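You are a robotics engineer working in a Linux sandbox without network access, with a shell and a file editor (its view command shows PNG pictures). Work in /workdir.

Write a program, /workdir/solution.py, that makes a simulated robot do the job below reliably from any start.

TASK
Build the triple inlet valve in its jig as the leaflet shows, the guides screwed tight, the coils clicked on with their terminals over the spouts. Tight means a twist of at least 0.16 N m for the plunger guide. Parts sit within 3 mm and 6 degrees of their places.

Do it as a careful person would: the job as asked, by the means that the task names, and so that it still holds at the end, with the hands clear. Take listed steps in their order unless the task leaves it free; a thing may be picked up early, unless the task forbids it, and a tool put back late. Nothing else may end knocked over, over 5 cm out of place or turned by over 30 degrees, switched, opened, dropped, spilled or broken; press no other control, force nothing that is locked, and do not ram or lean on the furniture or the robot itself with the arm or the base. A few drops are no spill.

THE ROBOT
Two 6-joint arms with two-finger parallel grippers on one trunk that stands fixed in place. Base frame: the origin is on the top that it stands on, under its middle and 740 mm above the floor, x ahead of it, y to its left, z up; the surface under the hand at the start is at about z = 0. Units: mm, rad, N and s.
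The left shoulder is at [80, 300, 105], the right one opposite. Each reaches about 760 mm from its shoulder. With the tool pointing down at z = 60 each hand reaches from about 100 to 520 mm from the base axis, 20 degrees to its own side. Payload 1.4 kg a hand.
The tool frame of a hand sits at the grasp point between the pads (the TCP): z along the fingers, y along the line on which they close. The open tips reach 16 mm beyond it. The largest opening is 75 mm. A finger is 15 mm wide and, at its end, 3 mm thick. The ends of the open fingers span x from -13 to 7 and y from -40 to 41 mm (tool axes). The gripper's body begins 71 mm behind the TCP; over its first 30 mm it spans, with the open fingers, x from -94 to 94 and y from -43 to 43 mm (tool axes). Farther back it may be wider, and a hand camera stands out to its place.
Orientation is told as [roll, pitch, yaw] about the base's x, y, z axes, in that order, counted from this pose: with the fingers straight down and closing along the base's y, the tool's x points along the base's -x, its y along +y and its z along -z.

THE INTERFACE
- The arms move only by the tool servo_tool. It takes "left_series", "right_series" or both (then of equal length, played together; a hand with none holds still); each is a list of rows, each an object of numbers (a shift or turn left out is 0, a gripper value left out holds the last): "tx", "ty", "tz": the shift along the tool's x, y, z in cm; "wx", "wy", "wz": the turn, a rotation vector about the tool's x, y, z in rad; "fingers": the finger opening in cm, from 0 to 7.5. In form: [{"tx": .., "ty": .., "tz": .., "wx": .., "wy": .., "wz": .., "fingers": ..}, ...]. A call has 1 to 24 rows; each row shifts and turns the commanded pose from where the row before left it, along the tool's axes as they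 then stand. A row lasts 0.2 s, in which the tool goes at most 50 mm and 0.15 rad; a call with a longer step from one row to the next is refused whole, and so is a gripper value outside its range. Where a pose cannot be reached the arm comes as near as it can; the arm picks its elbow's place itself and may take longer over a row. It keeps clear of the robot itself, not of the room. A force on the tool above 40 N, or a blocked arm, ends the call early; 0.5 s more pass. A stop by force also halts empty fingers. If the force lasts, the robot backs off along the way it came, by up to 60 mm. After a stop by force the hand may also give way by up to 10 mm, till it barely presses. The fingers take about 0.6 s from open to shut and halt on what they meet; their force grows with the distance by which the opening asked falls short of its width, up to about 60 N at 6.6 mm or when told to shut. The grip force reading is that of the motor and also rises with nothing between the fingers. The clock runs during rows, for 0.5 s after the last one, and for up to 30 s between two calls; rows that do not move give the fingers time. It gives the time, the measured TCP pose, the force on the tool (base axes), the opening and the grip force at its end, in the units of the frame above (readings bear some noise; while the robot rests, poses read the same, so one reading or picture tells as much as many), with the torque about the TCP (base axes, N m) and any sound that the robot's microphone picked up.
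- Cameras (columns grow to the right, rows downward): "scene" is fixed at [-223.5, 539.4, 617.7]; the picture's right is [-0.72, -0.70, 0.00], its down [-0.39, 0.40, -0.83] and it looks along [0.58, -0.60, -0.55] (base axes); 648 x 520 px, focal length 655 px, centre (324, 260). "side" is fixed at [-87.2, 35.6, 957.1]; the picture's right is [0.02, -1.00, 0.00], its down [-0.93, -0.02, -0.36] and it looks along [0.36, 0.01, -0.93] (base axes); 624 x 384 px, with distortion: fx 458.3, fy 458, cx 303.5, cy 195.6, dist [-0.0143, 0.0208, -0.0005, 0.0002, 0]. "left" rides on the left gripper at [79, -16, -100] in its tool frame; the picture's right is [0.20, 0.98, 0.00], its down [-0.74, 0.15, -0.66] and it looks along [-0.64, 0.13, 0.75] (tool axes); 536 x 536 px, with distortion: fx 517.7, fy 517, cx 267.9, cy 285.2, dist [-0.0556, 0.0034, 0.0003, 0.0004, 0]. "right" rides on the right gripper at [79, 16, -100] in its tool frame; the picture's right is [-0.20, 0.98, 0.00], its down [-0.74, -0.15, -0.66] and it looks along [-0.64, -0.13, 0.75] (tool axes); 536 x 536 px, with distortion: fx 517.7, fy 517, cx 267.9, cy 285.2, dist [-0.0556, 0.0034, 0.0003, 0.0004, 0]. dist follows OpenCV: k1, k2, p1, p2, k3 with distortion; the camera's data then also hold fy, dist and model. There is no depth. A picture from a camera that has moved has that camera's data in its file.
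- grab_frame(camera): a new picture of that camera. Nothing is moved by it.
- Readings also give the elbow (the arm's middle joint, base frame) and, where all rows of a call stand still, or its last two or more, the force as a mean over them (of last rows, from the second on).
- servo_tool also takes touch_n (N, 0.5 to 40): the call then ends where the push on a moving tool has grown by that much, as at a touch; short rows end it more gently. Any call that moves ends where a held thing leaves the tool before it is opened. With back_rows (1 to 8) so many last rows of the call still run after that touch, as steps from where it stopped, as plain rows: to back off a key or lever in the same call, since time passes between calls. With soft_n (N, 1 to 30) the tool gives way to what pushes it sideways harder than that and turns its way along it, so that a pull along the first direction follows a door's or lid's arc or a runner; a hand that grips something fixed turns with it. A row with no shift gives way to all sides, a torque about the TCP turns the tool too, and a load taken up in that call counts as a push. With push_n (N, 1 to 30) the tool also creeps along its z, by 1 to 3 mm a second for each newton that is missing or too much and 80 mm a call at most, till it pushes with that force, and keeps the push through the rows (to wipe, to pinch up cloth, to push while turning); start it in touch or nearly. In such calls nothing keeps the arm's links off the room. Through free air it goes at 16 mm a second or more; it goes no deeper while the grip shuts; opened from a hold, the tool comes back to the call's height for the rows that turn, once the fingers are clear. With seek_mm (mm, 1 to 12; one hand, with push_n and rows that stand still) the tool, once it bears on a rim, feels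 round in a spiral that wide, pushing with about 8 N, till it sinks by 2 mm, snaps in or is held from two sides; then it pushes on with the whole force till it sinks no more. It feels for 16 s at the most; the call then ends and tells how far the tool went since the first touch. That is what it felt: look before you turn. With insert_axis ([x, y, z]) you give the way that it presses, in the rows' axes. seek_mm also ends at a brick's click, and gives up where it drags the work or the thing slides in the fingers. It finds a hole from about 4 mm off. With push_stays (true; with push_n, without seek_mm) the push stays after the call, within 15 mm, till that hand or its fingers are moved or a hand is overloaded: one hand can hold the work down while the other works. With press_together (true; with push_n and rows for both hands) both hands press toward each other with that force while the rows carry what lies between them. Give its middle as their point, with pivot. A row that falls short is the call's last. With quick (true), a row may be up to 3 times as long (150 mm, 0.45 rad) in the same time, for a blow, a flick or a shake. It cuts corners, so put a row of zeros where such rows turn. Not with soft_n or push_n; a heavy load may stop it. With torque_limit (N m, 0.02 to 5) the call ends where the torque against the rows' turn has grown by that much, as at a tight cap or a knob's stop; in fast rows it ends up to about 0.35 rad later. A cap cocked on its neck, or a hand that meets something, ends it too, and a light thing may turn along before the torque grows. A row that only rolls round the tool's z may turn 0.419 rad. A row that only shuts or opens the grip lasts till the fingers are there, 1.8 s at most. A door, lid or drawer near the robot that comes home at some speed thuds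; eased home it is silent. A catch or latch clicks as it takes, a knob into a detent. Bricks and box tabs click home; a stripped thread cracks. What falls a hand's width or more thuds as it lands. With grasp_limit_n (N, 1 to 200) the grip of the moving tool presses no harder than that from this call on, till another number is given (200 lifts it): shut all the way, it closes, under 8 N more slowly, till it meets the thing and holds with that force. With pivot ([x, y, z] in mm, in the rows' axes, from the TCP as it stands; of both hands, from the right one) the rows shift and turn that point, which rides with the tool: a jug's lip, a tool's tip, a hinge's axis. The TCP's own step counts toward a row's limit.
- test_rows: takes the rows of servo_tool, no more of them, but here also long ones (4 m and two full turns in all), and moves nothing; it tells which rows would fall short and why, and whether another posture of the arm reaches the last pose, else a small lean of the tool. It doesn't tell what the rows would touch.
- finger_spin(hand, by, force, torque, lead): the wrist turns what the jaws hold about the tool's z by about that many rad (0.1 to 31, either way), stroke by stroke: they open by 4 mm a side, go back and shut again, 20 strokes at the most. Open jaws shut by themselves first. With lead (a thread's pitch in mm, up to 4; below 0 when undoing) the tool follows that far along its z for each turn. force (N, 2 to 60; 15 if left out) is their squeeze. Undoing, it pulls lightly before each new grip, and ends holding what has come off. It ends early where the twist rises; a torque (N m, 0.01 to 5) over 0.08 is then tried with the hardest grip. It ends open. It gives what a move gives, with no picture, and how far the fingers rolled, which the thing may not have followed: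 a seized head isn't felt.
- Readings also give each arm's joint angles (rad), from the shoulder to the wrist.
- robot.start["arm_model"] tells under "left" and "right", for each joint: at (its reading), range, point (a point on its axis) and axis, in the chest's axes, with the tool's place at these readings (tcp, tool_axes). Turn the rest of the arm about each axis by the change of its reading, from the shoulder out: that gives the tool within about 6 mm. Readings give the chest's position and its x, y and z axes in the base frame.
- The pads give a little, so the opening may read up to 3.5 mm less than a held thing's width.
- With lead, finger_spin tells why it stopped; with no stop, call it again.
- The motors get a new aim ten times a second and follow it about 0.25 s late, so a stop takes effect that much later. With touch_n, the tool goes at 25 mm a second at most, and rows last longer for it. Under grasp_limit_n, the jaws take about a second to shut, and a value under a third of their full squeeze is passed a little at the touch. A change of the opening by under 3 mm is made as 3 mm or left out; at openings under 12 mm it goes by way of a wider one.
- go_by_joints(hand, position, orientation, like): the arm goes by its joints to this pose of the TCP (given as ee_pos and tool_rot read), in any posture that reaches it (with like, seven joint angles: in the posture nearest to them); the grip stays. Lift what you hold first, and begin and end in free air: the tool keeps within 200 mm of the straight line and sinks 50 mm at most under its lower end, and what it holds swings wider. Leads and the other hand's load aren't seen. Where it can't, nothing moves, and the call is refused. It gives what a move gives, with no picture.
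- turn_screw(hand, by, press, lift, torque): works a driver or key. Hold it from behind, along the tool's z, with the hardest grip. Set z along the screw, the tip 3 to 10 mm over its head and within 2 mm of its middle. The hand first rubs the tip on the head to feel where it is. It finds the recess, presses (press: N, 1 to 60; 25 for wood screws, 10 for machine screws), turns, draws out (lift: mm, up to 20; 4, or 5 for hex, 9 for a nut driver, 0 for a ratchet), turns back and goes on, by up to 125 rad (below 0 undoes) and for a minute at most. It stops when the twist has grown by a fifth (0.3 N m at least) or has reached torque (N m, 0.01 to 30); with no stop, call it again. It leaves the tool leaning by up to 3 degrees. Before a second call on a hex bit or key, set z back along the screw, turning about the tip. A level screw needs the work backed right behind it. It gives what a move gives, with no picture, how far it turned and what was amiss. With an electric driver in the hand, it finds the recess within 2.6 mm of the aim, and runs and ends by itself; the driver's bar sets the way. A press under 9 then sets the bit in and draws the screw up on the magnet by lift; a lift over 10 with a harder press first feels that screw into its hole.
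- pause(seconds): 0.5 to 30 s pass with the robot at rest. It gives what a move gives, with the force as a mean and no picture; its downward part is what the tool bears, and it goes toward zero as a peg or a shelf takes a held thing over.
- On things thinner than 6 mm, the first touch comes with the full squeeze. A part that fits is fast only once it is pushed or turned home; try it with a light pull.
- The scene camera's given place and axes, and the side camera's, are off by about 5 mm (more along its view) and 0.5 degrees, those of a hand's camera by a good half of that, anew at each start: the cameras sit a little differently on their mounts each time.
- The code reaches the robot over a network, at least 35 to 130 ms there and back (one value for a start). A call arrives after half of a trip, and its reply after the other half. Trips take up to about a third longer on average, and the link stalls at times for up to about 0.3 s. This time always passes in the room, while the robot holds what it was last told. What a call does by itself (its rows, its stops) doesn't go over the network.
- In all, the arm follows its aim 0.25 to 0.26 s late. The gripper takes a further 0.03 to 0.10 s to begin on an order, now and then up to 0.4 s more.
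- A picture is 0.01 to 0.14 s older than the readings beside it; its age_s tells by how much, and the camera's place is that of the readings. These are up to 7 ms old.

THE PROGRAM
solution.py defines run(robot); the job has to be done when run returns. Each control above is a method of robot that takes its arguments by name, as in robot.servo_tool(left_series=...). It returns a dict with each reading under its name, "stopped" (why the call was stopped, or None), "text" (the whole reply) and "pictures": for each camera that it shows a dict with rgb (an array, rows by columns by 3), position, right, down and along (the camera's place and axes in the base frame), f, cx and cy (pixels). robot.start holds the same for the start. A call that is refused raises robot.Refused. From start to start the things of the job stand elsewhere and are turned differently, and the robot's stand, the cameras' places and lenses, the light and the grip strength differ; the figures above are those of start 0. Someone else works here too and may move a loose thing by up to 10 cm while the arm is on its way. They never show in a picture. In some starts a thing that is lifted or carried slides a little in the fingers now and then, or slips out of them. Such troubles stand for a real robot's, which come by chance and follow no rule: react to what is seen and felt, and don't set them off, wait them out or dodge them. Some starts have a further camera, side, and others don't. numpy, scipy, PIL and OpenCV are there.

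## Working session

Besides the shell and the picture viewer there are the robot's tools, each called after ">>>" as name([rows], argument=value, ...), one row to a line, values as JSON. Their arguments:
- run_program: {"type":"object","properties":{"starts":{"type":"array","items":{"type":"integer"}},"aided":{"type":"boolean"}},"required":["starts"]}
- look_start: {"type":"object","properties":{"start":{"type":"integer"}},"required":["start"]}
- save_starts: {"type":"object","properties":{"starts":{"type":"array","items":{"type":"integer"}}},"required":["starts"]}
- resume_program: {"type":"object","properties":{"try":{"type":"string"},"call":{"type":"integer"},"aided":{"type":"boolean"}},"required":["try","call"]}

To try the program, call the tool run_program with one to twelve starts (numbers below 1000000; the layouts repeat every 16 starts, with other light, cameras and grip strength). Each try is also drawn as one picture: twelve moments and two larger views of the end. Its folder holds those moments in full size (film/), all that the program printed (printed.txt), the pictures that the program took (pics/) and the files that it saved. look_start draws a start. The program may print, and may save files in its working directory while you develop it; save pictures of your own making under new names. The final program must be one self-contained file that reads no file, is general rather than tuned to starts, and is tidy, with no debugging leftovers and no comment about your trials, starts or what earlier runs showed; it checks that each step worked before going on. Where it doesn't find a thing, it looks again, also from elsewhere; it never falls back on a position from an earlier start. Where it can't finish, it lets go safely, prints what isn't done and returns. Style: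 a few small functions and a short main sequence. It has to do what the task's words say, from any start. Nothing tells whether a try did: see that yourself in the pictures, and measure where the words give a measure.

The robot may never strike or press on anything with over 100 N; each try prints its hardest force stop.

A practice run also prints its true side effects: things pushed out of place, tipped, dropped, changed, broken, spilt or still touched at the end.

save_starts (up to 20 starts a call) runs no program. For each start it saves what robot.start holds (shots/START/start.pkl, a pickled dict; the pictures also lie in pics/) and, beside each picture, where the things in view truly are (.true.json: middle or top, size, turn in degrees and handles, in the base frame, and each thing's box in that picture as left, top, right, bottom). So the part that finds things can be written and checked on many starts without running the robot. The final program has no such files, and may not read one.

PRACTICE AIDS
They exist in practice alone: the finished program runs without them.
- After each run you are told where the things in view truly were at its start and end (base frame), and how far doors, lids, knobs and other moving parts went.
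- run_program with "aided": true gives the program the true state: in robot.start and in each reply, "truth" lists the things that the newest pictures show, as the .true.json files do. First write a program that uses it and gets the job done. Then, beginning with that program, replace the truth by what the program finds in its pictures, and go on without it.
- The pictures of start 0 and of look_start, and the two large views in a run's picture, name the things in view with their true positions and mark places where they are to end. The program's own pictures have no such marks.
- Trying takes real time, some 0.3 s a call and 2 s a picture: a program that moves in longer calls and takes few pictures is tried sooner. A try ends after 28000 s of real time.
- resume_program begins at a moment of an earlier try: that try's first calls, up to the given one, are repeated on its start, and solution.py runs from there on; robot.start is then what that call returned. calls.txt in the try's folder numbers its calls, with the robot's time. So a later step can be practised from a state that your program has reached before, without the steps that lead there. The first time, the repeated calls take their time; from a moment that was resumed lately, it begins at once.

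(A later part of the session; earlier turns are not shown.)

```bash
cd /workdir && cat src/d_parts.py src/e_chain.py src/f_arm.py
```

```text
# ---------------------------------------------------------------- the things of the job

PITCH = 55.0
ALONG_X = turn(Y * 90 * DEG)
ALONG_Y = turn(X * -90 * DEG)
LYING = shift(0, 0, 20) @ turn(Y * 109 * DEG) @ shift(0, 0, -7)


def jig_model():
    """The plate with its label, cradles, screws and pin; the spouts are to point along -x."""
    parts = model(box((-49.6, 49.6), (-99.4, 99.4), (0, 8)), box((-48, -36), (-50, 50), (7, 8.05)))
    for s in (1, -1):
        bar = [(75.8, 8), (87.8, 8), (87.8, 20), (78.3, 20), (75.8, 17.4)]
        parts += model(Block([(x, s * y, z) for x in (-28.8, 28.8) for y, z in bar]))
        for t in (1, -1):
            cheek = [(16.8, 8), (28.8, 8), (28.8, 20), (19.3, 20), (16.8, 17.4)]
            parts += model(Block([(t * x, s * y, z) for y in (66.8, 75.8) for x, z in cheek]))
            parts += placed(shift(t * 41, s * 91), model(rod(4.05, 7, 8.2, [2])))
    return parts + placed(shift(-24, -27.5), model(rod(4.95, 8, 19.7)))


def rack_model():
    parts = model(box((-62.4, 62.4), (-17.8, 17.8), (0, 15.8)))
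    return parts + [(rod(4, 15, 15.85, [2]), shift(x)) for x in (-40, 0, 40)]


def body_model():
    cup = model(Lathe([(0, 10.5), (14.9, 10.5), (14.9, 24.8), (14.4, 24.9), (14.4, 32.5), (13.2, 33), (11.86, 33),
                       (11.86, 26), (0, 26)], [2, 6]))
    spout = model(Lathe([(0, 14), (5.35, 14), (5.35, 31.5), (6.2, 31.5), (4.85, 39.1), (0, 39.1)], [3, 4]))
    parts = model(box((-15.8, 15.8), (-75, 75), (0, 10.5)))
    for y in (-PITCH, 0, PITCH):
        parts += placed(shift(0, y), cup) + placed(shift(0, y, 7) @ inv(ALONG_X), spout)
    parts += placed(shift(0, 27.5, 13.3) @ ALONG_X, model(rod(12.5, 9.5, 35.7, [2]), rod(9, 35, 35.8, [2])))
    return parts + placed(shift(0, 0, 13.2) @ ALONG_Y, model(rod(9, -PITCH, PITCH, [])))


def diaphragm_model():
    return model(Lathe([(0, 1.6), (11.1, 1.6), (11.1, 3.3), (9.1, 3.3), (9.1, 4.45), (6, 4.45), (6, 18.8), (4.75, 19.2),
                        (3.4, 18.3), (3.4, 10), (0, 10)], [1, 2, 4, 5, 6, 7]))


def plunger_model():
    return model(Lathe([(0, 0), (2.3, 0), (3.15, 0.9), (3.15, 29.1), (2.3, 30.1), (0, 30.1)], [2, 3, 4]))


def guide_model():
    return model(Lathe([(0, 25), (7.5, 25), (7.5, 9.1), (16, 9.1), (16, 0), (17.9, 0), (18.5, 13.7), (10.25, 13.7),
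                        (10.25, 24.1), (6, 24.1), (6, 49.4), (4.4, 51.1), (0, 51.1)], [2, 4, 5, 6, 7, 8, 10, 11]))


def coil_model():
    """The terminals point along -x."""
    parts = model(*(box((-12.4, 12.4), (-14.4, 14.4), zs) for zs in ((0, 0.6), (23.1, 23.6))),
                  rod(6.4, 23, 23.65, [2]), rod(13.1, 0.6, 23.1, [1]), box((-18.9, -10), (-7.8, 7.8), (9.3, 20.4)))
    for s in (1, -1):
        parts += model(box((-8.45, 8.45), (s * 13.4, s * 14.4), (0.6, 23.1)),
                       box((-27.1, -18.9), (s * 3.6, s * 4.4), (11.8, 17.5)))
    return parts


def leaflet_model():
    return model(Block([(x, y, z) for y in (-210, 210) for x, z in ((-96, 0), (96, 0), (0, 265))]))


FINGER = [(7.3, 0, 16), (7.3, 2.85, 16), (-4.65, 0, 16), (-4.65, 2.85, 16),
          (7.55, 0.8, -10.9), (7.55, 7.4, -10.9), (-28.3, 0.8, -10.9), (-28.3, 3, -10.9),
          (8, 3, -48), (7.9, 22.4, -48), (-58.8, 2.85, -48), (-58.8, 10, -48),
          (8, 3, -68), (8, 30, -68), (-94, 3, -68), (-94, 12, -68)]
FINGERS = {side: model(*(Block(np.array(FINGER[i:i + 8]) * (1, side, 1), lines) for i, lines in
                         ((0, [(0, 1), (0, 2), (1, 5), (2, 6)]), (4, [(1, 5), (2, 6)]), (8, [])))) for side in (1, -1)}


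def fingers_model(opening):
    return [part for side in (1, -1) for part in placed(shift(0, side * opening / 2), FINGERS[side])]


def grips(tips, middle, yaws, leans):
    """Tool poses that hold a part's upright axis at the height `middle`, the lowest fingertip at `tips`."""
    found = []
    for yaw, lean in itertools.product(np.radians(yaws), np.radians(leans)):
        beyond = (middle - tips - 6 * abs(np.sin(lean))) / np.cos(lean)
        found.append(shift(0, 0, middle) @ turn(Z * yaw) @ DOWN @ turn(Y * lean) @ shift(-0.5, 0, beyond - 16))
    return np.array(found)


class Kind:
    """What is known of a sort of thing: its shape, and where and how hard it is gripped."""

    def __init__(self, name, parts, width=0.0, squeeze=0.0, holds=(), is_round=False):
        self.name, self.parts, self.width, self.squeeze = name, parts, width, squeeze
        self.holds, self.is_round = holds, is_round
        self.spins = turns(Z, np.radians(np.arange(0, 360, 15 if is_round else 360)))
        corners = np.vstack([apply(at, solid.corners) for solid, at in parts])
        hull = ConvexHull(corners)
        self.corners, self.planes = corners[hull.vertices], np.unique(hull.equations.round(3), axis=0)
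        self.middle = (corners.min(0) + corners.max(0)) / 2
        self.size, self.height = norm(corners - self.middle).max(), corners[:, 2].max()


LEANS = (0, 10, -10, 20, -20, 30, -30, 40, -40)
JIG = Kind("jig", jig_model())
RACK = Kind("rack", rack_model())
LEAFLET = Kind("leaflet", leaflet_model())
BODY = Kind("valve body", body_model(), 29, 35, grips(24.5, 30, range(0, 360, 30), LEANS))
DIAPHRAGM = Kind("diaphragm", diaphragm_model(), 12, 3, grips(10.5, 15.5, [0], LEANS), True)
PLUNGER = Kind("plunger", plunger_model(), 6, 20, grips(17, 24, [0], LEANS), True)
GUIDE = Kind("plunger guide", guide_model(), 20.5, 35, grips(16.5, 21.5, [0], LEANS), True)
LYING_GUIDE = Kind("plunger guide", placed(LYING, GUIDE.parts), 37, 25,
                   grips(12, 20, (0, 180), (*LEANS, 35, -35, 44, -44)))
COIL = Kind("coil", coil_model(), 28.8, 55, grips(8, 16, (0, 180), LEANS))


# ---------------------------------------------------------------- arm geometry

class Chain:
    """An arm's links. Angles: swing, shoulder, elbow and wrist pitch (downward), wrist tilt, roll."""
    AXES = np.array([Z, Y, Y, Y, Z, X])

    def __init__(self, start, hand):
        told, used = start["arm_model"][hand], [0, 1, 3, 4, 5, 6]
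        chest = pose(np.transpose(start["chest axes"]), start["chest position"])
        points, axes = apply(chest, told["point"])[used], np.array(told["axis"])[used] @ chest[:3, :3].T
        tool = chest @ pose(Rotation.from_matrix(np.transpose(told["tool_axes"])).as_matrix(), told["tcp"])
        wrist = points[5] + axes[5] * (axes[5] @ (points[4] - points[5]))
        self.base = np.r_[points[0, :2], points[1, 2]]
        self.lengths = np.r_[0, norm(np.diff([self.base, *points[1:4], wrist], axis=0)), 0]
        self.tool = pose(np.c_[-Z, Y, X]) @ shift(*-apply(inv(tool), wrist))
        q = self.solve(tool)
        senses = np.sign(np.sum(self.joints(q)[1] * axes, 1))[:, None]
        self.low, self.high = np.sort(q[:, None] + senses * (told["range"] - np.c_[told["at"]])[used]).T

    def frames(self, q):
        """The frames of the six links and of the tool, for an array of postures."""
        found = [shift(*self.base)]
        for length, axis, angles in zip(self.lengths, self.AXES, np.moveaxis(q, -1, 0)):
            found.append(found[-1] @ shift(length) @ turns(axis, angles))
        return found[1:] + [found[-1] @ self.tool]

    def joints(self, q):
        """A point on each joint's axis, and its direction."""
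        links = np.array(self.frames(q)[:6])
        return links[:, :3, 3], np.einsum("jab,jb->ja", links[:, :3, :3], self.AXES)

    def jacobian(self, q):
        """The tool's step, in its own frame, for a turn of each joint."""
        tool, (points, axes) = self.frames(q)[-1], self.joints(q)
        return np.c_[np.cross(axes, tool[:3, 3] - points) @ tool[:3, :3], axes @ tool[:3, :3]].T

    def solve(self, tools):
        """The postures that give these tool poses; an elbow angle of 0 means out of reach."""
        flange = tools @ inv(self.tool)
        x, y, z = np.moveaxis(flange[..., :3, 3] - self.base, -1, 0)
        _, offset, upper, fore, hand, _ = self.lengths
        swing = np.arctan2(y, x)
        R = turns(Z, -swing) @ flange
        pitch = np.arctan2(-R[..., 2, 0], R[..., 0, 0])
        out, down = np.hypot(x, y) - offset - hand * np.cos(pitch), -z - hand * np.sin(pitch)
        elbow = np.arccos(np.clip((out ** 2 + down ** 2 - upper ** 2 - fore ** 2) / (2 * upper * fore), -1, 1))
        shoulder = np.arctan2(down, out) - np.arctan2(fore * np.sin(elbow), upper + fore * np.cos(elbow))
        return np.stack([swing, shoulder, elbow, pitch - shoulder - elbow, np.arcsin(R[..., 1, 0].clip(-1, 1)),
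                         np.arctan2(-R[..., 1, 2], R[..., 1, 1])], -1)

    def leeway(self, q):
        """How far the postures are from the joints' limits, a straight elbow and a wrist over the base."""
        _, offset, upper, fore, hand, _ = self.lengths
        out = offset + np.cos(np.cumsum(q[..., 1:4], -1)) @ (upper, fore, hand)
        return np.min([(q - self.low).min(-1), (self.high - q).min(-1), q[..., 2] / 2 - 0.15, out / 300 - 0.25], 0)


# ---------------------------------------------------------------- what is known, and how well

class Belief:
    """One Kalman filter over the errors of the arms' models and of the things' poses."""

    def __init__(self):
        self.cov, self.owners = np.zeros((0, 0)), []

    def add(self, owner, cov):
        owner.slot = np.arange(len(cov)) + len(self.cov)
        self.cov = block_diag(self.cov, cov)
        self.owners.append(owner)

    def fade(self, slot, kept, cov):
        """Keeps only a share of what was learnt of some errors; they tend to the covariance `cov`."""
        kept = np.broadcast_to(kept, len(slot))
        self.cov[slot] *= kept[:, None]
        self.cov[:, slot] *= kept
        self.cov[np.ix_(slot, slot)] += cov * (1 - np.outer(kept, kept))

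    def learn(self, H, before, after, change):
        """A pose that depends on the errors by H, of covariance `before`, was measured."""
        gain = self.cov @ H.T @ np.linalg.inv(before)
        self.cov -= gain @ (before - after) @ gain.T
        self.cov = (self.cov + self.cov.T) / 2
        for owner in self.owners:
            owner.correct(gain[owner.slot] @ change)


# ---------------------------------------------------------------- the arms

BAND = np.array([4.5, 14, 13, 8, 8, 8]) / 1000
PLAY = np.radians([0.15, 0, 0, 0, 0.12, 0.08])
SCATTER = np.array([1.8, 2.6, 2.6, 2.0, 2.0, 2.2]) / 1000
SUBSETS = np.array(list(itertools.product((0, 1), repeat=6))[1:])
DRIFT = np.diag(np.radians([0.1, 0.07, 0.07, 0.12, 0.12, 0.15]) ** 2)


def rows_between(a, b):
    move = as_step(inv(a) @ b)
    n = int(max(norm(move[:3]) / 48, norm(move[3:]) / 0.145)) + 1
    shifts = [turn(-move[3:] * i / n)[:3, :3] @ move[:3] / (10 * n) for i in range(n)]
    return [dict(zip(("tx", "ty", "tz", "wx", "wy", "wz"), np.r_[s, move[3:] / n].tolist())) for s in shifts]


class Arm:
    """An arm, with a model of how its true pose differs from its readings."""

    def __init__(self, robot, hand, belief):
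        self.robot, self.hand, self.belief, self.chain = robot, hand, belief, Chain(robot.start, hand)
        self.errors = np.zeros((5, 6))
        self.offset, self.sag, self.drift, self.stand, self.flange = self.errors
        self.sag[3:5] = 0.42 * DEG
        belief.add(self, block_diag(np.eye(6) * (2.2 * DEG) ** 2, np.eye(6) * (0.2 * DEG) ** 2, DRIFT,
                                    spread(5, 5, 5, 1.5, 1.5, 1.5), spread(1.5, 1.5, 1.5, 0.6, 0.6, 0.6)))
        self.play, self.lead, self.q, self.load = np.zeros(6), np.outer((-0.8, 0.8), BAND), None, None
        self.read(robot.start)
        self.command = self.told
        self.mount = inv(self.told) @ View(robot.start["pictures"][hand]).pose

    def correct(self, change):
        self.errors += change.reshape(5, 6)

    def read(self, reply):
        axes = Rotation.from_euler("xyz", reply[self.hand + "_tool_rot"]).as_matrix()
        self.told = pose(axes, reply[self.hand + "_ee_pos"]) @ DOWN
        self.opening, self.reply = reply[self.hand + "_width"], reply
        self.pass_through(self.chain.solve(self.told))

    def pass_through(self, q):
        moved, self.q = (0 * q if self.q is None else q - self.q), q
        self.play = np.clip(self.play - moved, -PLAY, PLAY)
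        kept = np.exp(-abs(moved) / 0.08 - norm(moved) / 0.5)
        self.drift *= kept
        self.belief.fade(self.slot[12:18], kept, DRIFT)

    def torques(self, q):
        """What the hand's weight puts on the joints (N m)."""
        points, axes = self.chain.joints(q)
        return -0.011 * np.cross(axes, apply(self.chain.frames(q)[-1], (-44, 0, -105)) - points)[:, 2]

    def slack(self, q):
        """True angles less read ones."""
        return self.offset + self.sag * self.torques(q) + self.drift + self.play

    def frames(self, q):
        """The true frames of links and tool at the readings q."""
        found = [step(self.stand) @ T for T in self.chain.frames(q + self.slack(self.q))]
        return found[:-1] + [found[-1] @ step(self.flange)]

    @property
    def tool(self):
        return self.frames(self.q)[-1]

    def solve(self, tools):
        """The readings at which the tool truly has these poses."""
        return self.chain.solve(inv(step(self.stand)) @ tools @ inv(step(self.flange))) - self.slack(self.q)

    def sensitivity(self):
        """The tool's step for a change of each of the errors."""
        J = self.chain.jacobian(self.q + self.slack(self.q))
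        return np.c_[J, J * self.torques(self.q), J, adjoint(inv(self.tool)), np.eye(6)]

    def call(self, control, **arguments):
        """Runs a control; tells whether it ran to its end."""
        self.read(getattr(self.robot, control)(**arguments))
        whole = not self.reply["stopped"] and "out of reach" not in self.reply["text"]
        if not whole:
            self.command = self.told
        return whole

    def send(self, postures, then=(), **options):
        """Commands the postures one after the other, and then some plain rows."""
        poses = [self.command, *self.chain.frames(np.array(postures))[-1]]
        rows, self.command = [row for a, b in zip(poses, poses[1:]) for row in rows_between(a, b)] + [*then], poses[-1]
        return all(self.call("servo_tool", **{self.hand + "_series": rows[i:i + 24]}, **options)
                   for i in range(0, len(rows), 24))

    def led(self, ways):
        """What a command has to run ahead of joints that move these ways, for their friction."""
        return np.where(ways > 0, self.lead[1], np.where(ways < 0, self.lead[0], self.lead.mean(0)))

    def learn_lead(self, ways):
        lag = (self.chain.solve(self.command) - self.q).clip(-2.5 * BAND, 2.5 * BAND)
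        self.lead += 0.3 * (lag - self.lead) * [ways < 0, ways > 0]

    def follow(self, path, pace=32.0, free=True, **options):
        """Goes through the postures, by at most `pace` mm a row, easing in and out."""
        corners = np.array([self.q, *path])
        fine = np.vstack([np.linspace(a, b, 20, endpoint=False) for a, b in zip(corners, corners[1:])] + [path[-1]])
        places = self.chain.frames(fine)[-1][:, :3, 3]
        way = np.r_[0, np.cumsum(np.maximum(norm(np.diff(places, axis=0)), 290 * norm(np.diff(fine, axis=0))) + 1e-9)]
        n = int(way[-1] / pace) + 3
        marks = np.cumsum(np.minimum(np.arange(1, n + 1), np.arange(n, 0, -1)).clip(max=3))
        postures = np.transpose([np.interp(marks / marks[-1] * way[-1], way, angles) for angles in fine.T])
        moves = np.diff([self.q, *postures], axis=0)
        ways = moves * (abs(moves).sum(0) > 0.003)
        for q in postures[:-1] if free else ():
            self.pass_through(q)
        commands = postures + self.led(ways)
        whole = self.send([*commands, commands[-1]], **options)
        if whole and free:
            self.learn_lead(ways[-1])
        return whole

    def glide(self, goal, pace=12.0, free=True):
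        """Moves the tool straight to a pose."""
        start, move = self.tool, as_step(inv(self.tool) @ goal)
        path = self.solve(np.array([start @ step(move * share) for share in np.linspace(0.25, 1, 4)]))
        if self.chain.leeway(path).min() < -0.025 or not self.follow(path, pace, free):
            raise Trouble("the hand could not go where it should")

    def settle(self, goal, across=0.5, along=1.0, point=(0, 0, 16), tries=8):
        """Nudges the fewest joints till a point of the tool is within these distances of its goal."""
        scale = np.array([across, across, along, 1.0 * DEG, 1.0 * DEG, 1.2 * DEG])
        kick = np.full(6, 0.4)
        for _ in range(tries):
            weigh = adjoint(shift(*-apply(self.tool, point)) @ self.tool) / scale[:, None]
            error, J = weigh @ as_step(inv(self.tool) @ goal), weigh @ self.chain.jacobian(self.q)
            if max(norm(error[:2]), *abs(error[2:])) < 1:
                break
            moves = np.linalg.pinv(J * SUBSETS[:, None]) @ error * SUBSETS
            move = moves[np.argmin(norm(moves @ J.T - error) ** 2 + SUBSETS @ (norm(J.T) * SCATTER) ** 2)]
            ways, before = np.sign(move), self.q
            aim = before + move + ways * (PLAY + ways * self.play) + self.led(ways)
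            if not self.send([aim + ways * kick * BAND, aim, aim]):
                break
            self.learn_lead(ways)
            stuck = (self.q - before) * ways < np.minimum(abs(move) / 2, 0.002)
            kick = np.where(stuck, kick + 0.5, 0.4)

    def set_fingers(self, opening, squeeze=None):
        """Opens or shuts the fingers, with the joints unloaded so that they do not creep meanwhile."""
        self.send([self.q + self.led(0)] * 2, [{"fingers": opening / 10}, {"tx": 0.0}],
                  **({"grasp_limit_n": squeeze} if squeeze else {}))
```

```bash
cd /workdir && cat src/g_room.py src/h_measure.py
```

```text
# ---------------------------------------------------------------- the work cell and the room in it

def beads(a, b, radius, gap=None):
    """Spheres (x, y, z, radius) along a line."""
    centres = np.linspace(a, b, int(np.ceil(norm(np.subtract(a, b)) / (gap or radius))) + 1)
    return np.c_[centres, np.full(len(centres), radius)]


def moved(T, spheres):
    centres = apply(T, spheres[:, :3])
    return np.concatenate([centres, np.broadcast_to(spheres[:, 3:], centres.shape[:-1] + (1,))], -1)


def gaps_between(spheres, others):
    """For each row of `spheres` its least distance from `others` (one set, or one for each row)."""
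    a, b = spheres[..., :3], others[..., :3]
    squares = (a ** 2).sum(-1)[..., None] + (b ** 2).sum(-1)[..., None, :] - 2 * a @ np.swapaxes(b, -1, -2)
    return (np.sqrt(squares.clip(0)) - spheres[..., 3:] - others[..., None, :, 3]).min((-1, -2))


def hand_spheres(arm, opening):
    camera = arm.mount[:3, 3] + (2, 0, -3)
    found = [beads((-44, 0, -112), (-44, 0, -130), 31), beads((-15, 0, -115), camera, 13), beads(camera, camera, 17)]
    found += [beads((x, -30, -84), (x, 30, -84), 14, 25) for x in (-80, -56, -32, -8)]
    for z, back, radius in ((14.3, -6, 1.7), (8, -11.5, 2.2), (0, -18.5, 3), (-11, -28, 4), (-24, -39, 6.5),
                            (-42, -54, 10), (-66, -94, 10)):
        for y in (radius + opening / 2, -radius - opening / 2):
            found.append(beads((back + radius, y, z), (8 - radius, y, z), radius, 2.4 * radius + 2))
    return np.vstack(found)


LINKS = (beads((0, 0, -70), (15, 0, 0), 43), beads((45, 0, 0), (264, 0, 0), 40),
         np.vstack([beads((0, 0, 0), (55, 0, 50), 52), beads((100, 0, 45), (252, 0, 0), 38)]),
         beads((10, 0, 30), (74, 0, 42), 38), beads((0, 0, 0), (20, 0, 0), 33))
POLE = np.vstack([beads((0, 0, 15), (0, 0, 40), 62), beads((0, 0, 75), (0, 0, 75), 48),
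                  beads((-12, 0, 120), (-190, 0, 560), 30)])


def link_spheres(frames):
    return [moved(T, spheres) for T, spheres in zip(frames, LINKS)]


def parked(arm, swing=50 * DEG):
    """A folded posture, swung outward, with the hand above everything on the table."""
    return np.array([swing * np.sign(arm.chain.base[1]), -2.05, 2.0, 1.35, 0, 0])


class Thing:
    """A thing and its pose: in the room, or in the tool's frame while an arm holds it."""

    def __init__(self, kind, at, cov, belief):
        self.kind, self.pose, self.belief, self.holder, self.done = kind, at, belief, None, False
        belief.add(self, cov)

    def correct(self, change):
        self.pose = self.pose @ step(change)

    def put(self, at, cov):
        self.pose = at
        self.belief.fade(self.slot, 0.0, cov)

    @property
    def world(self):
        return self.holder.tool @ self.pose if self.holder else self.pose

    @property
    def parts(self):
        """The thing's model; rubber is squashed between the fingers."""
        if self.kind is not DIAPHRAGM or not self.holder:
            return self.kind.parts
        squash, across = np.eye(4), self.pose[1, :3]
        squash[:3, :3] -= np.outer(across, across) * np.clip(1 - (self.holder.opening + 0.4) / self.kind.width, 0, 0.6)
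        return placed(squash, self.kind.parts)

    @property
    def slack(self):
        """How far the thing is apt to stir between two pictures."""
        if self.holder:
            to_thing = adjoint(inv(self.pose) @ shift(z=10))
            return to_thing @ spread(0.15, 0.08, 0.25, 0.15, 0.5, 0.3) @ to_thing.T
        return spread(0.4, 0.4, 0.03, 0.05, 0.05, 0.3) * bool(self.kind.squeeze)

    @property
    def middle(self):
        return apply(self.world, self.kind.middle)


class Cell:
    """The robot and everything that is known around it."""

    def __init__(self, robot):
        self.robot, self.belief, self.things = robot, Belief(), []
        self.arms = [Arm(robot, hand, self.belief) for hand in ("left", "right")]
        self.dice = np.random.default_rng(0)

    def add(self, kind, at, cov):
        self.things.append(Thing(kind, at, cov, self.belief))
        return self.things[-1]

    def all(self, *kinds):
        return [thing for thing in self.things if thing.kind in kinds]

    def other(self, arm):
        return self.arms[arm is self.arms[0]]

    def bounds(self):
        """The corners of the space that is taken to be free of walls."""
        places = np.array([(0, -430, 0), (570, 430, 0)] + [t.middle for t in self.things if t.kind.squeeze])
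        return places.min(0) - (400, 135, 0), places.max(0) + (120, 135, 1000)


def clearance(cell, arm, q, opening, without=()):
    """The least distance of the arm and its load from all else, for an array of postures."""
    frames, other = arm.frames(q), cell.other(arm)
    hand = hand_spheres(arm, opening)
    if arm.load and arm.load not in without:
        hand = np.vstack([hand, np.pad(apply(arm.load.pose, arm.load.kind.corners), ((0, 0), (0, 1)))])
    hand, links = moved(frames[-1], hand), link_spheres(frames)
    spheres = np.concatenate([hand, *links[1:]], 1)
    resting = other.frames(parked(other))
    fixed = np.vstack([POLE, *link_spheres(resting), moved(resting[-1], hand_spheres(other, 75)[::3] + (0, 0, 0, 10))])
    low, high = cell.bounds()
    least = np.min([gaps_between(spheres, fixed), gaps_between(hand, np.concatenate(links[:2], 1)),
                    (np.minimum(spheres[..., :3] - low, high - spheres[..., :3]) - spheres[..., 3:]).min((1, 2))], 0)
    owner, spheres = np.repeat(np.arange(len(q)), spheres.shape[1]), spheres.reshape(-1, 4)
    for thing in cell.things:
        if not thing.holder and thing not in without:
            near = np.flatnonzero(spheres[:, 2] - spheres[:, 3] < thing.middle[2] + thing.kind.size + 30)
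            near = near[norm(spheres[near, :3] - thing.middle) - spheres[near, 3] < thing.kind.size + 30]
            depth = apply(inv(thing.pose), spheres[near, :3]) @ thing.kind.planes[:, :3].T + thing.kind.planes[:, 3]
            np.minimum.at(least, owner[near], depth.max(1) - spheres[near, 3] - 8 * (thing.kind is LEAFLET))
    return least


def pose_costs(cell, arm, tools, opening, rise=0.0, without=(), margin=2.5):
    """How awkward each tool pose is, with the way up from it; infinite where it cannot be taken."""
    flat = tools.reshape(-1, 4, 4)
    q = np.array([arm.solve(shift(z=z) @ flat) for z in ((0, rise / 2, rise) if rise else (0,))])
    leeway, room = arm.chain.leeway(q).min(0), np.zeros(len(flat))
    able = np.flatnonzero(leeway > 0.03)
    for some in np.array_split(able, len(able) // 300 + 1) if len(able) else ():
        room[some] = np.min([clearance(cell, arm, level[some], opening, without) for level in q], 0)
    costs = (((0.22 - leeway).clip(0) / 0.1) ** 2 + ((margin + 9 - room).clip(0) / 3) ** 2
             + 12 * (1 + flat[:, 2, 2]) + 0.15 * q[0, :, 5] ** 2)
    return np.where(room > margin, costs, np.inf).reshape(tools.shape[:-2])


def find_path(cell, arm, goal):
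    """Postures that lead to the goal well clear of everything, from a lazily checked road map."""
    ends = np.array([arm.q, goal])
    cramped = clearance(cell, arm, ends, arm.opening) - 3

    def roomy(q):
        wanted = np.min(cramped + 55 * norm(q[:, None, :5] - ends[:, :5]), 1).clip(max=24)
        leeway = min(arm.chain.leeway(ends).min() - 0.01, 0.02)
        return (clearance(cell, arm, q, arm.opening) > wanted) & (arm.chain.leeway(q) > leeway)

    for count, scatter in ((0, 0), (60, 0.15), (150, 0.35), (250, 0.7)):
        nodes = arm.q + cell.dice.uniform(-0.4, 1.4, (count, 1)).clip(0, 1) * (goal - arm.q)
        nodes += scatter * (cell.dice.normal(size=(count, 6)) - (0, 0.6, 0.3, 0, 0, 0))
        nodes = np.vstack([ends, nodes[roomy(nodes)] if count else nodes])
        lengths, checked = norm(nodes[:, None] - nodes) + 0.3, set()
        for _ in range(250):
            before = dijkstra(lengths, indices=1, return_predecessors=True)[1]
            if before[0] < 0:
                break
            route = [0]
            while route[-1] != 1:
                route.append(before[route[-1]])
            for a, b in zip(route, route[1:]):
                if (a, b) not in checked and not roomy(np.linspace(*nodes[[a, b]], int(lengths[a, b] / 0.04))).all():
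                    lengths[a, b] = lengths[b, a] = 0
                    break
                checked.add((a, b))
            else:
                return nodes[route[1:]]
    raise Trouble("no free way for the arm")


def travel(cell, arm, goal):
    """Takes an arm to a posture, with the other one parked."""
    other = cell.other(arm)
    for mover, posture in ((other, parked(other)), (arm, goal)):
        if norm(mover.q - posture) > (0.15 if mover is other else 0.01):
            for q in find_path(cell, mover, posture):
                if not mover.follow([q]):
                    raise Trouble("the arm was stopped on its way")


# ---------------------------------------------------------------- measuring with a hand's camera

FIT_NOISE = spread(0.1, 0.1, 0.1, 0.1, 0.1, 0.1)
ON_TABLE = spread(8, 8, 0.2, 0.2, 0.2, 10)
LEAST_SCORE = {BODY: 0.28, PLUNGER: 0.3}


def hand_view(arm):
    view = View(arm.robot.grab_frame(camera=arm.hand)["pictures"][arm.hand])
    view.screened[int(view.project(apply(inv(arm.mount), (8, 0, -58)))[1]):] = 1
    return view


def set_mount(cell, arm):
    """Finds where the camera truly sits, from the open fingers in its picture."""
    arm.set_fingers(75)
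    view, parts, guess = hand_view(arm), fingers_model(arm.opening), inv(arm.mount)
    fit, _, score = refine(view, parts, slide(view, parts, guess, 30)[1], guess,
                           adjoint(arm.mount) @ spread(2.5, 2.5, 2.5, 0.4, 0.4, 0.4) @ adjoint(arm.mount).T,
                           widths=(5, 4, 3, 2, 1, 1))
    if score > 0.35:
        arm.mount = inv(fit)
    return score > 0.35


def screens_for(cell, arm, thing, camera):
    """The solids that may hide a thing, in the camera's frame."""
    found = placed(inv(arm.mount), fingers_model(arm.opening - 1) + fingers_model(arm.opening + 3))
    ray = thing.middle - camera[:3, 3]
    for other in cell.things:
        to = other.middle - camera[:3, 3]
        apart = np.arccos(np.clip(unit(ray) @ unit(to), -1, 1))
        if other is not thing and apart < thing.kind.size / norm(ray) + other.kind.size / norm(to):
            if norm(to) - other.kind.size < norm(ray) + thing.kind.size:
                found += placed(inv(camera) @ other.world, other.parts)
    return found


def fit_model(view, thing, guess, cov, screens):
    """The best fit near a guess: score, change of pose and its covariance. None if the thing is out of view."""
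    J = view.outline(thing.parts, guess, screens, gap=10.0)[3]
    if len(J) < 8:
        return None
    doubt = np.sqrt(np.percentile(np.sum(J @ cov * J, 1), 80))
    start, widths = guess, (2.5, 1.5, 1, 1)
    if doubt > 3:
        yaws = (0,) if thing.kind.is_round or doubt < 8 else np.sqrt(cov[5, 5]) * np.array([0, -0.9, 0.9, -1.8, 1.8])
        start = max((slide(view, thing.parts, guess @ turn(Z * yaw), 3 * doubt + 4, screens) for yaw in yaws),
                    key=lambda found: found[0])[1]
        widths = (5, 4, 3, 2, 1.5, 1, 1) if doubt > 12 else (3, 2, 1.5, 1, 1)
    fit, after, score = refine(view, thing.parts, start, guess, cov, screens, widths)
    change = as_step(inv(guess) @ fit)
    return score * (change @ np.linalg.solve(cov, change) < 30), change, after


def measure(cell, arm, view, thing):
    """Fits a thing where it is expected in the picture, and learns from it.

    Tells whether it is there, or None if the picture cannot tell."""
    camera, belief = arm.tool @ arm.mount, cell.belief
    guess, screens = inv(camera) @ thing.world, screens_for(cell, arm, thing, camera)
    H = np.zeros((6, len(belief.cov)))
    H[:, thing.slot] = np.eye(6)
    if not thing.holder:
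        H[:, arm.slot] = -adjoint(inv(thing.pose) @ arm.tool) @ arm.sensitivity()
    score = 0.0
    for stir, size_error in ((1, 0.3), (8, 0.12))[:1 + thing.slack.any()]:
        depth = np.r_[inv(guess)[:3, 3] * size_error / thing.kind.size, 0, 0, 0]
        cov = H @ belief.cov @ H.T + thing.slack * stir ** 2 + FIT_NOISE + np.outer(depth, depth)
        found = fit_model(view, thing, guess, cov, screens)
        if found is None:
            return None
        if found[0] >= 1.15 * score:
            (score, change, after), before, slack = found, cov, thing.slack * stir ** 2
        if score > 0.62:
            break
    thing.fit = guess @ step(change), score, change, slack.max() > 2 * thing.slack.max(), 0, screens
    if score < LEAST_SCORE.get(thing.kind, 0.4):
        return False
    belief.cov[np.ix_(thing.slot, thing.slot)] += slack
    blur = np.linalg.inv(np.linalg.inv(after) - np.linalg.inv(before) + 1e-6 * np.eye(6)) + np.diag((0.04 * change) ** 2)
    belief.learn(H, before, np.linalg.inv(np.linalg.inv(blur) + np.linalg.inv(before)), change)
    return True


def look(cell, arm, *things):
    """Takes a picture and measures the things in it; tells for each whether it was seen."""
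    view = hand_view(arm)
    return [measure(cell, arm, view, thing) for thing in things]


def viewpoints(cell, arm, point, ranges):
    """Tool poses that have a point in the free part of the picture, and their costs."""
    sights = arm.mount[:3, 3] + np.outer(ranges, arm.mount[:3, :3] @ unit(np.array([0, -0.2, 1])))
    leans = (turns(Y, np.radians([-30, -15, 0, 15, 30, 45]))[:, None] @ turns(X, np.radians([-25, 0, 25]))).reshape(-1, 4, 4)
    axes = (turns(Z, np.radians(np.arange(0, 360, 24)))[:, None] @ DOWN @ leans).reshape(-1, 4, 4)
    tools = np.concatenate([shift(*point) @ axes @ shift(*-sight) for sight in sights])
    steep = -(tools @ arm.mount)[:, 2, 2]
    return tools, np.where(steep > 0.5, pose_costs(cell, arm, tools, arm.opening, margin=28) + 4 * (1 - steep), np.inf)


def calibrate(cell, arm, jig):
    """Learns the arm's errors by looking at the jig from postures as unlike as may be."""
    tools, costs = viewpoints(cell, arm, jig.middle, (190, 240))
    postures, seen = arm.solve(tools), 0
    novelty = np.full(len(tools), 3.0)
    for _ in range(10):
        best = np.argmin(0.15 * costs - novelty)
        travel(cell, arm, postures[best])
        seen += look(cell, arm, jig, *cell.all(RACK))[0]
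        novelty = np.minimum(novelty, norm((postures - postures[best]) * (1.5, 1.5, 1.5, 1, 1.3, 0.6)) * 2)
        if seen == 5:
            return
    raise Trouble("the jig is not seen by the " + arm.hand + " hand")
```

```bash
cd /workdir && cat src/k_handle.py src/l_task.py
```

```text
# ---------------------------------------------------------------- picking and placing

def opening_for(kind):
    return kind.width + 15


def rise_for(kind):
    """How far the hand has to rise from a grip for its fingers to clear the thing."""
    return kind.height - apply(kind.holds[0], 16 * Z)[2] + 20


def grip_costs(cell, thing, places, rise=0.0, without=(), kind=None):
    """Costs [place, arm, hold, spin] of holding the thing at these places."""
    kind = kind or thing.kind
    tools = np.array(places)[:, None, None] @ kind.spins @ kind.holds[:, None]
    return np.stack([pose_costs(cell, arm, tools, opening_for(kind), max(rise, rise_for(kind)), [thing, *without])
                     for arm in cell.arms], 1)


def reach_for(cell, arm, thing, hold):
    """Brings the open fingers down round a thing, to `hold` in the thing's frame."""
    kind = thing.kind
    arm.set_fingers(opening_for(kind))
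    travel(cell, arm, arm.solve(shift(z=rise_for(kind)) @ thing.pose @ hold))
    for height in (rise_for(kind) - 14, 0):
        if not look(cell, arm, *neighbours(cell, thing), thing)[-1]:
            raise Trouble("the " + kind.name + " is not where it was")
        arm.glide(shift(z=height) @ thing.pose @ hold)


def neighbours(cell, thing):
    """The large things next to a thing, which help to measure it."""
    return [t for t in cell.all(JIG, RACK, BODY) if t is not thing and norm(t.middle - thing.middle) < t.kind.size + 10]


def grip(cell, arm, thing, hold, within=0.9):
    look(cell, arm, *neighbours(cell, thing), thing)
    arm.settle(thing.pose @ hold, within, within)
    arm.set_fingers(0, thing.kind.squeeze)
    if not thing.kind.width / 2 - 2 < arm.opening < thing.kind.width + 3:
        raise Trouble("the fingers did not close on the " + thing.kind.name)


def pick(cell, arm, thing, hold):
    kind = thing.kind
    reach_for(cell, arm, thing, hold)
    grip(cell, arm, thing, hold)
    arm.load, thing.holder = thing, arm
    held = step(as_step(inv(arm.tool) @ thing.pose @ hold) * (1, 0, 1, 0, 1, 0)) @ inv(hold)
    thing.put(held, adjoint(inv(held)) @ spread(0.8, 0.3, 0.8, 1, 1.5, 2) @ adjoint(inv(held)).T)
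    arm.glide(shift(z=rise_for(kind)) @ arm.tool, 9)
    check_hold(cell, arm)


def check_hold(cell, arm, *others):
    """Measures the held thing, and the others, in one picture."""
    seen = look(cell, arm, arm.load, *others)
    if seen[0] is False:
        raise Trouble("the " + arm.load.kind.name + " is no longer as it was gripped")
    return seen[1:]


def let_go(cell, arm, at, cov, rise, kind=None):
    thing = arm.load
    arm.set_fingers(thing.kind.width + 9)
    arm.load, thing.holder, thing.kind = None, None, kind or thing.kind
    thing.put(at, cov)
    arm.glide(shift(z=rise) @ arm.tool, 9)


def free_spots(cell, thing, count):
    """Some places on the table that lie well within reach and away from everything else."""
    spots = np.c_[cell.dice.uniform((110, -430), (430, 430), (600, 2)), np.full(600, 5.0)]
    reaches = np.array([norm(spots[:, :2] - arm.chain.base[:2]) for arm in cell.arms]).min(0)
    room = np.min([(apply(inv(t.world), spots) @ t.kind.planes[:, :3].T + t.kind.planes[:, 3]).max(1)
                   for t in cell.things if t is not thing] + [norm(spots) - 110], 0) - thing.kind.size
    good = np.argsort((50 - room).clip(0) + (abs(reaches - 300) - 90).clip(0), kind="stable")[:count]
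    return [shift(*spot[:2]) for spot in spots[good[room[good] > 15]]]


def around(spots, count):
    return [spot @ turn(Z * yaw) for spot in spots for yaw in np.arange(count) * 2 * np.pi / count]


def best(costs):
    return np.unravel_index(np.argmin(costs), costs.shape)


def fetch(cell, thing, places, there):
    """Picks a thing up for one of the places, whose grip costs are `there`; returns arm, place and spin.

    Where no grip suits both ends, the thing is first moved to a spot from which one does."""
    kind = thing.kind
    for _ in range(4):
        inspect(cell, thing)
        here = grip_costs(cell, thing, [thing.pose])
        goals, ends, costs = places, there, here.min(-1) + there.min(-1)
        if costs.min() > there.min() + here.min() + 7 or np.isinf(costs.min()):
            spots = around(free_spots(cell, thing, 10), 1 if kind.is_round else 8)
            via = grip_costs(cell, thing, spots)
            onward = (via.min(-1) + there.min((0, -1))).min((1, 2), keepdims=True)
            relay = here.min(-1) + via.min(-1) + onward.clip(max=200) + 5
            if relay.min() < costs.min():
                goals, ends, costs = spots, via, relay
        if np.isinf(costs.min()):
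            raise Trouble("the " + kind.name + " cannot be gripped where it is")
        place, side, hold = best(costs)
        arm, spin = cell.arms[side], kind.spins[ends[place, side, hold].argmin()]
        pick(cell, arm, thing, kind.spins[here[0, side, hold].argmin()] @ kind.holds[hold])
        if goals is places:
            return arm, place, spin
        set_down(cell, arm, goals[place] @ spin)
    raise Trouble("the " + kind.name + " cannot be brought to its place")


def set_down(cell, arm, place, kind=None, rests=None):
    """Puts the held thing on the table; it may come to rest otherwise than it is let go."""
    thing, rise = arm.load, rise_for(kind or arm.load.kind)
    travel(cell, arm, arm.solve(shift(z=rise) @ place @ inv(thing.pose)))
    check_hold(cell, arm, *cell.all(JIG))
    arm.glide(shift(z=8) @ place @ inv(thing.pose))
    arm.glide(shift(z=-0.5) @ place @ inv(thing.pose), 4, free=False)
    let_go(cell, arm, place if rests is None else rests, spread(4, 4, 0.2, 0.2, 0.2, 4), rise, kind)


def inspect(cell, thing):
    pass


# ---------------------------------------------------------------- the steps of the job

def stand_up(cell, guide, seat):
    """Takes a lying guide by its nut with a leaning hand and sets it down so that it drops upright."""
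    spots = free_spots(cell, guide, 8)
    onward = grip_costs(cell, guide, spots, kind=GUIDE).min(-1) + grip_costs(cell, guide, [seat], 55, cell.all(BODY), GUIDE).min(-1)
    stands, tilts = around(spots, 8), np.radians([14, 24])
    places = [stand @ shift(z=18.55 * np.sin(tilt) + 1) @ turn(Y * tilt) @ inv(LYING) for stand in stands for tilt in tilts]
    extra = np.add.outer(np.repeat(onward.min((1, 2)), 8), 8 * tilts).reshape(-1, 1, 1, 1)
    arm, place, _ = fetch(cell, guide, places, grip_costs(cell, guide, places, 55) + extra)
    set_down(cell, arm, places[place], GUIDE, stands[place // len(tilts)])


SEATED = spread(0.8, 0.8, 0.15, 0.2, 0.2, 0.5)


def offset_from(thing, seat):
    """How far a thing is beside its seat, and above it."""
    x, y, z = apply(inv(seat), thing.world[:3, 3])
    return np.hypot(x, y), z


def insert(cell, arm, seat, entry, supports, aim=0.4):
    """Lines the held thing up over its seat and lowers it from the height `entry`, where it meets the rim.

    `seat` is a function, for the seat moves with every new picture of its supports."""
    thing = arm.load

    def above(height):
        return shift(z=height) @ seat() @ inv(thing.pose)

    travel(cell, arm, arm.solve(above(entry + 14)))
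    for _ in range(4):
        check_hold(cell, arm, *supports)
        arm.glide(above(entry + 4))
        for _ in range(4):
            check_hold(cell, arm, *supports)
            beside, height = offset_from(thing, seat())
            if beside < 1.25 * aim and abs(height - entry - 2.5) < 1.5:
                break
            arm.settle(above(entry + 2.5), aim, point=thing.pose[:3, 3])
        for height in (*np.arange(entry - 3, 0, -8), 0, -2.5, -5):
            arm.glide(above(height), 4, free=False)
            if not 1 < offset_from(thing, seat())[1] < height + 6.5:
                break
        check_hold(cell, arm, *supports)
        beside, height = offset_from(thing, seat())
        if beside < 2 and height < 2:
            return
        arm.glide(shift(z=entry + 8 - height) @ arm.tool, 6)
    raise Trouble("the " + thing.kind.name + " does not go into its place")


THREAD_START, THREAD_END, THREAD_PITCH = 32.2, 26.0, 2.0
TIGHT = 0.4  # N m as read: the 0.16 that is asked for, the wrist's friction and a reserve


def stroke_spins(cell, arm, guide):
    """The longest clockwise run of spins through which the upright hand can turn a guide."""
    tools = guide.pose @ GUIDE.spins @ GUIDE.holds[0]
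    order = np.argsort(arm.solve(tools)[:, 5])
    able = pose_costs(cell, arm, tools[order], GUIDE.width + 9, without=[guide], margin=1.5) < 9
    return max((list(run) for ok, run in itertools.groupby(order, dict(zip(order, able)).get) if ok), key=len, default=[])


def swing(arm, guide, angles, lead=0.0, **options):
    """Turns the upright hand about a guide's axis; with a lead it follows the thread and bears on it."""
    sink = np.array([shift(z=lead * ((angle - angles[0]) / (2 * np.pi) - 0.6)) for angle in angles])
    return arm.follow(arm.solve(guide.pose @ sink @ turns(Z, angles) @ GUIDE.holds[0]), free=not lead, **options)


def spin_of(arm, guide, angles):
    """The angle by which the hand stands turned about a guide, within a run of angles."""
    T, middle = inv(guide.pose) @ arm.tool @ inv(GUIDE.holds[0]), np.mean(angles)
    return middle + (np.arctan2(T[1, 0], T[0, 0]) - middle + np.pi) % (2 * np.pi) - np.pi


def tighten(arm, guide, angles):
    """Turns on in small steps with the hardest grip; tells whether the twist was reached."""
    for angle in np.arange(spin_of(arm, guide, angles), angles[-1], -2.5 * DEG)[1:24]:
        swing(arm, guide, np.array([angle]), THREAD_PITCH, grasp_limit_n=200)
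        if arm.reply[arm.hand + "_torque"][2] > TIGHT:
            return True
    return False


def screw_on(cell, guide, body):
    """Runs a guide down its thread, stroke by stroke, and tightens it."""
    runs = [stroke_spins(cell, arm, guide) for arm in cell.arms]
    side = int(len(runs[1]) > len(runs[0]))
    arm, spins = cell.arms[side], runs[side]
    costs = grip_costs(cell, guide, [guide.pose])[0, side][:, spins]
    if len(spins) < 4 or np.isinf(costs.min()):
        raise Trouble("no room to turn the plunger guide")
    hold, first = best(costs + 0.05 * np.arange(len(spins)))
    angles = np.unwrap(np.array(spins) * 15 * DEG)
    reach_for(cell, arm, guide, turn(Z * angles[first]) @ GUIDE.holds[hold])
    for _ in range(10 + 120 // len(spins)):
        arm.set_fingers(GUIDE.width + 9)
        swing(arm, guide, np.linspace(spin_of(arm, guide, angles), angles[0], 16), pace=42)
        grip(cell, arm, guide, turn(Z * angles[0]) @ GUIDE.holds[0], 1.1)
        height = offset_from(guide, body.pose)[1]
        near_end = height + THREAD_PITCH * (angles[-1] - angles[0]) / (2 * np.pi) < THREAD_END + 1
        whole = swing(arm, guide, angles, THREAD_PITCH, pace=20 if near_end else 42, torque_limit=0.15)
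        sunk = min(THREAD_PITCH * (angles[0] - spin_of(arm, guide, angles)) / (2 * np.pi), height - THREAD_END)
        guide.put(guide.pose @ shift(z=-sunk), spread(0.7, 0.7, 0.4, 0.2, 0.2, 0.5))
        if not whole and height - sunk < THREAD_END + 1.5 and tighten(arm, guide, angles):
            arm.set_fingers(GUIDE.width + 9)
            arm.glide(shift(z=rise_for(GUIDE)) @ guide.pose @ turn(Z * spin_of(arm, guide, angles)) @ GUIDE.holds[hold], 9)
            return
    raise Trouble("the plunger guide does not become tight")
```

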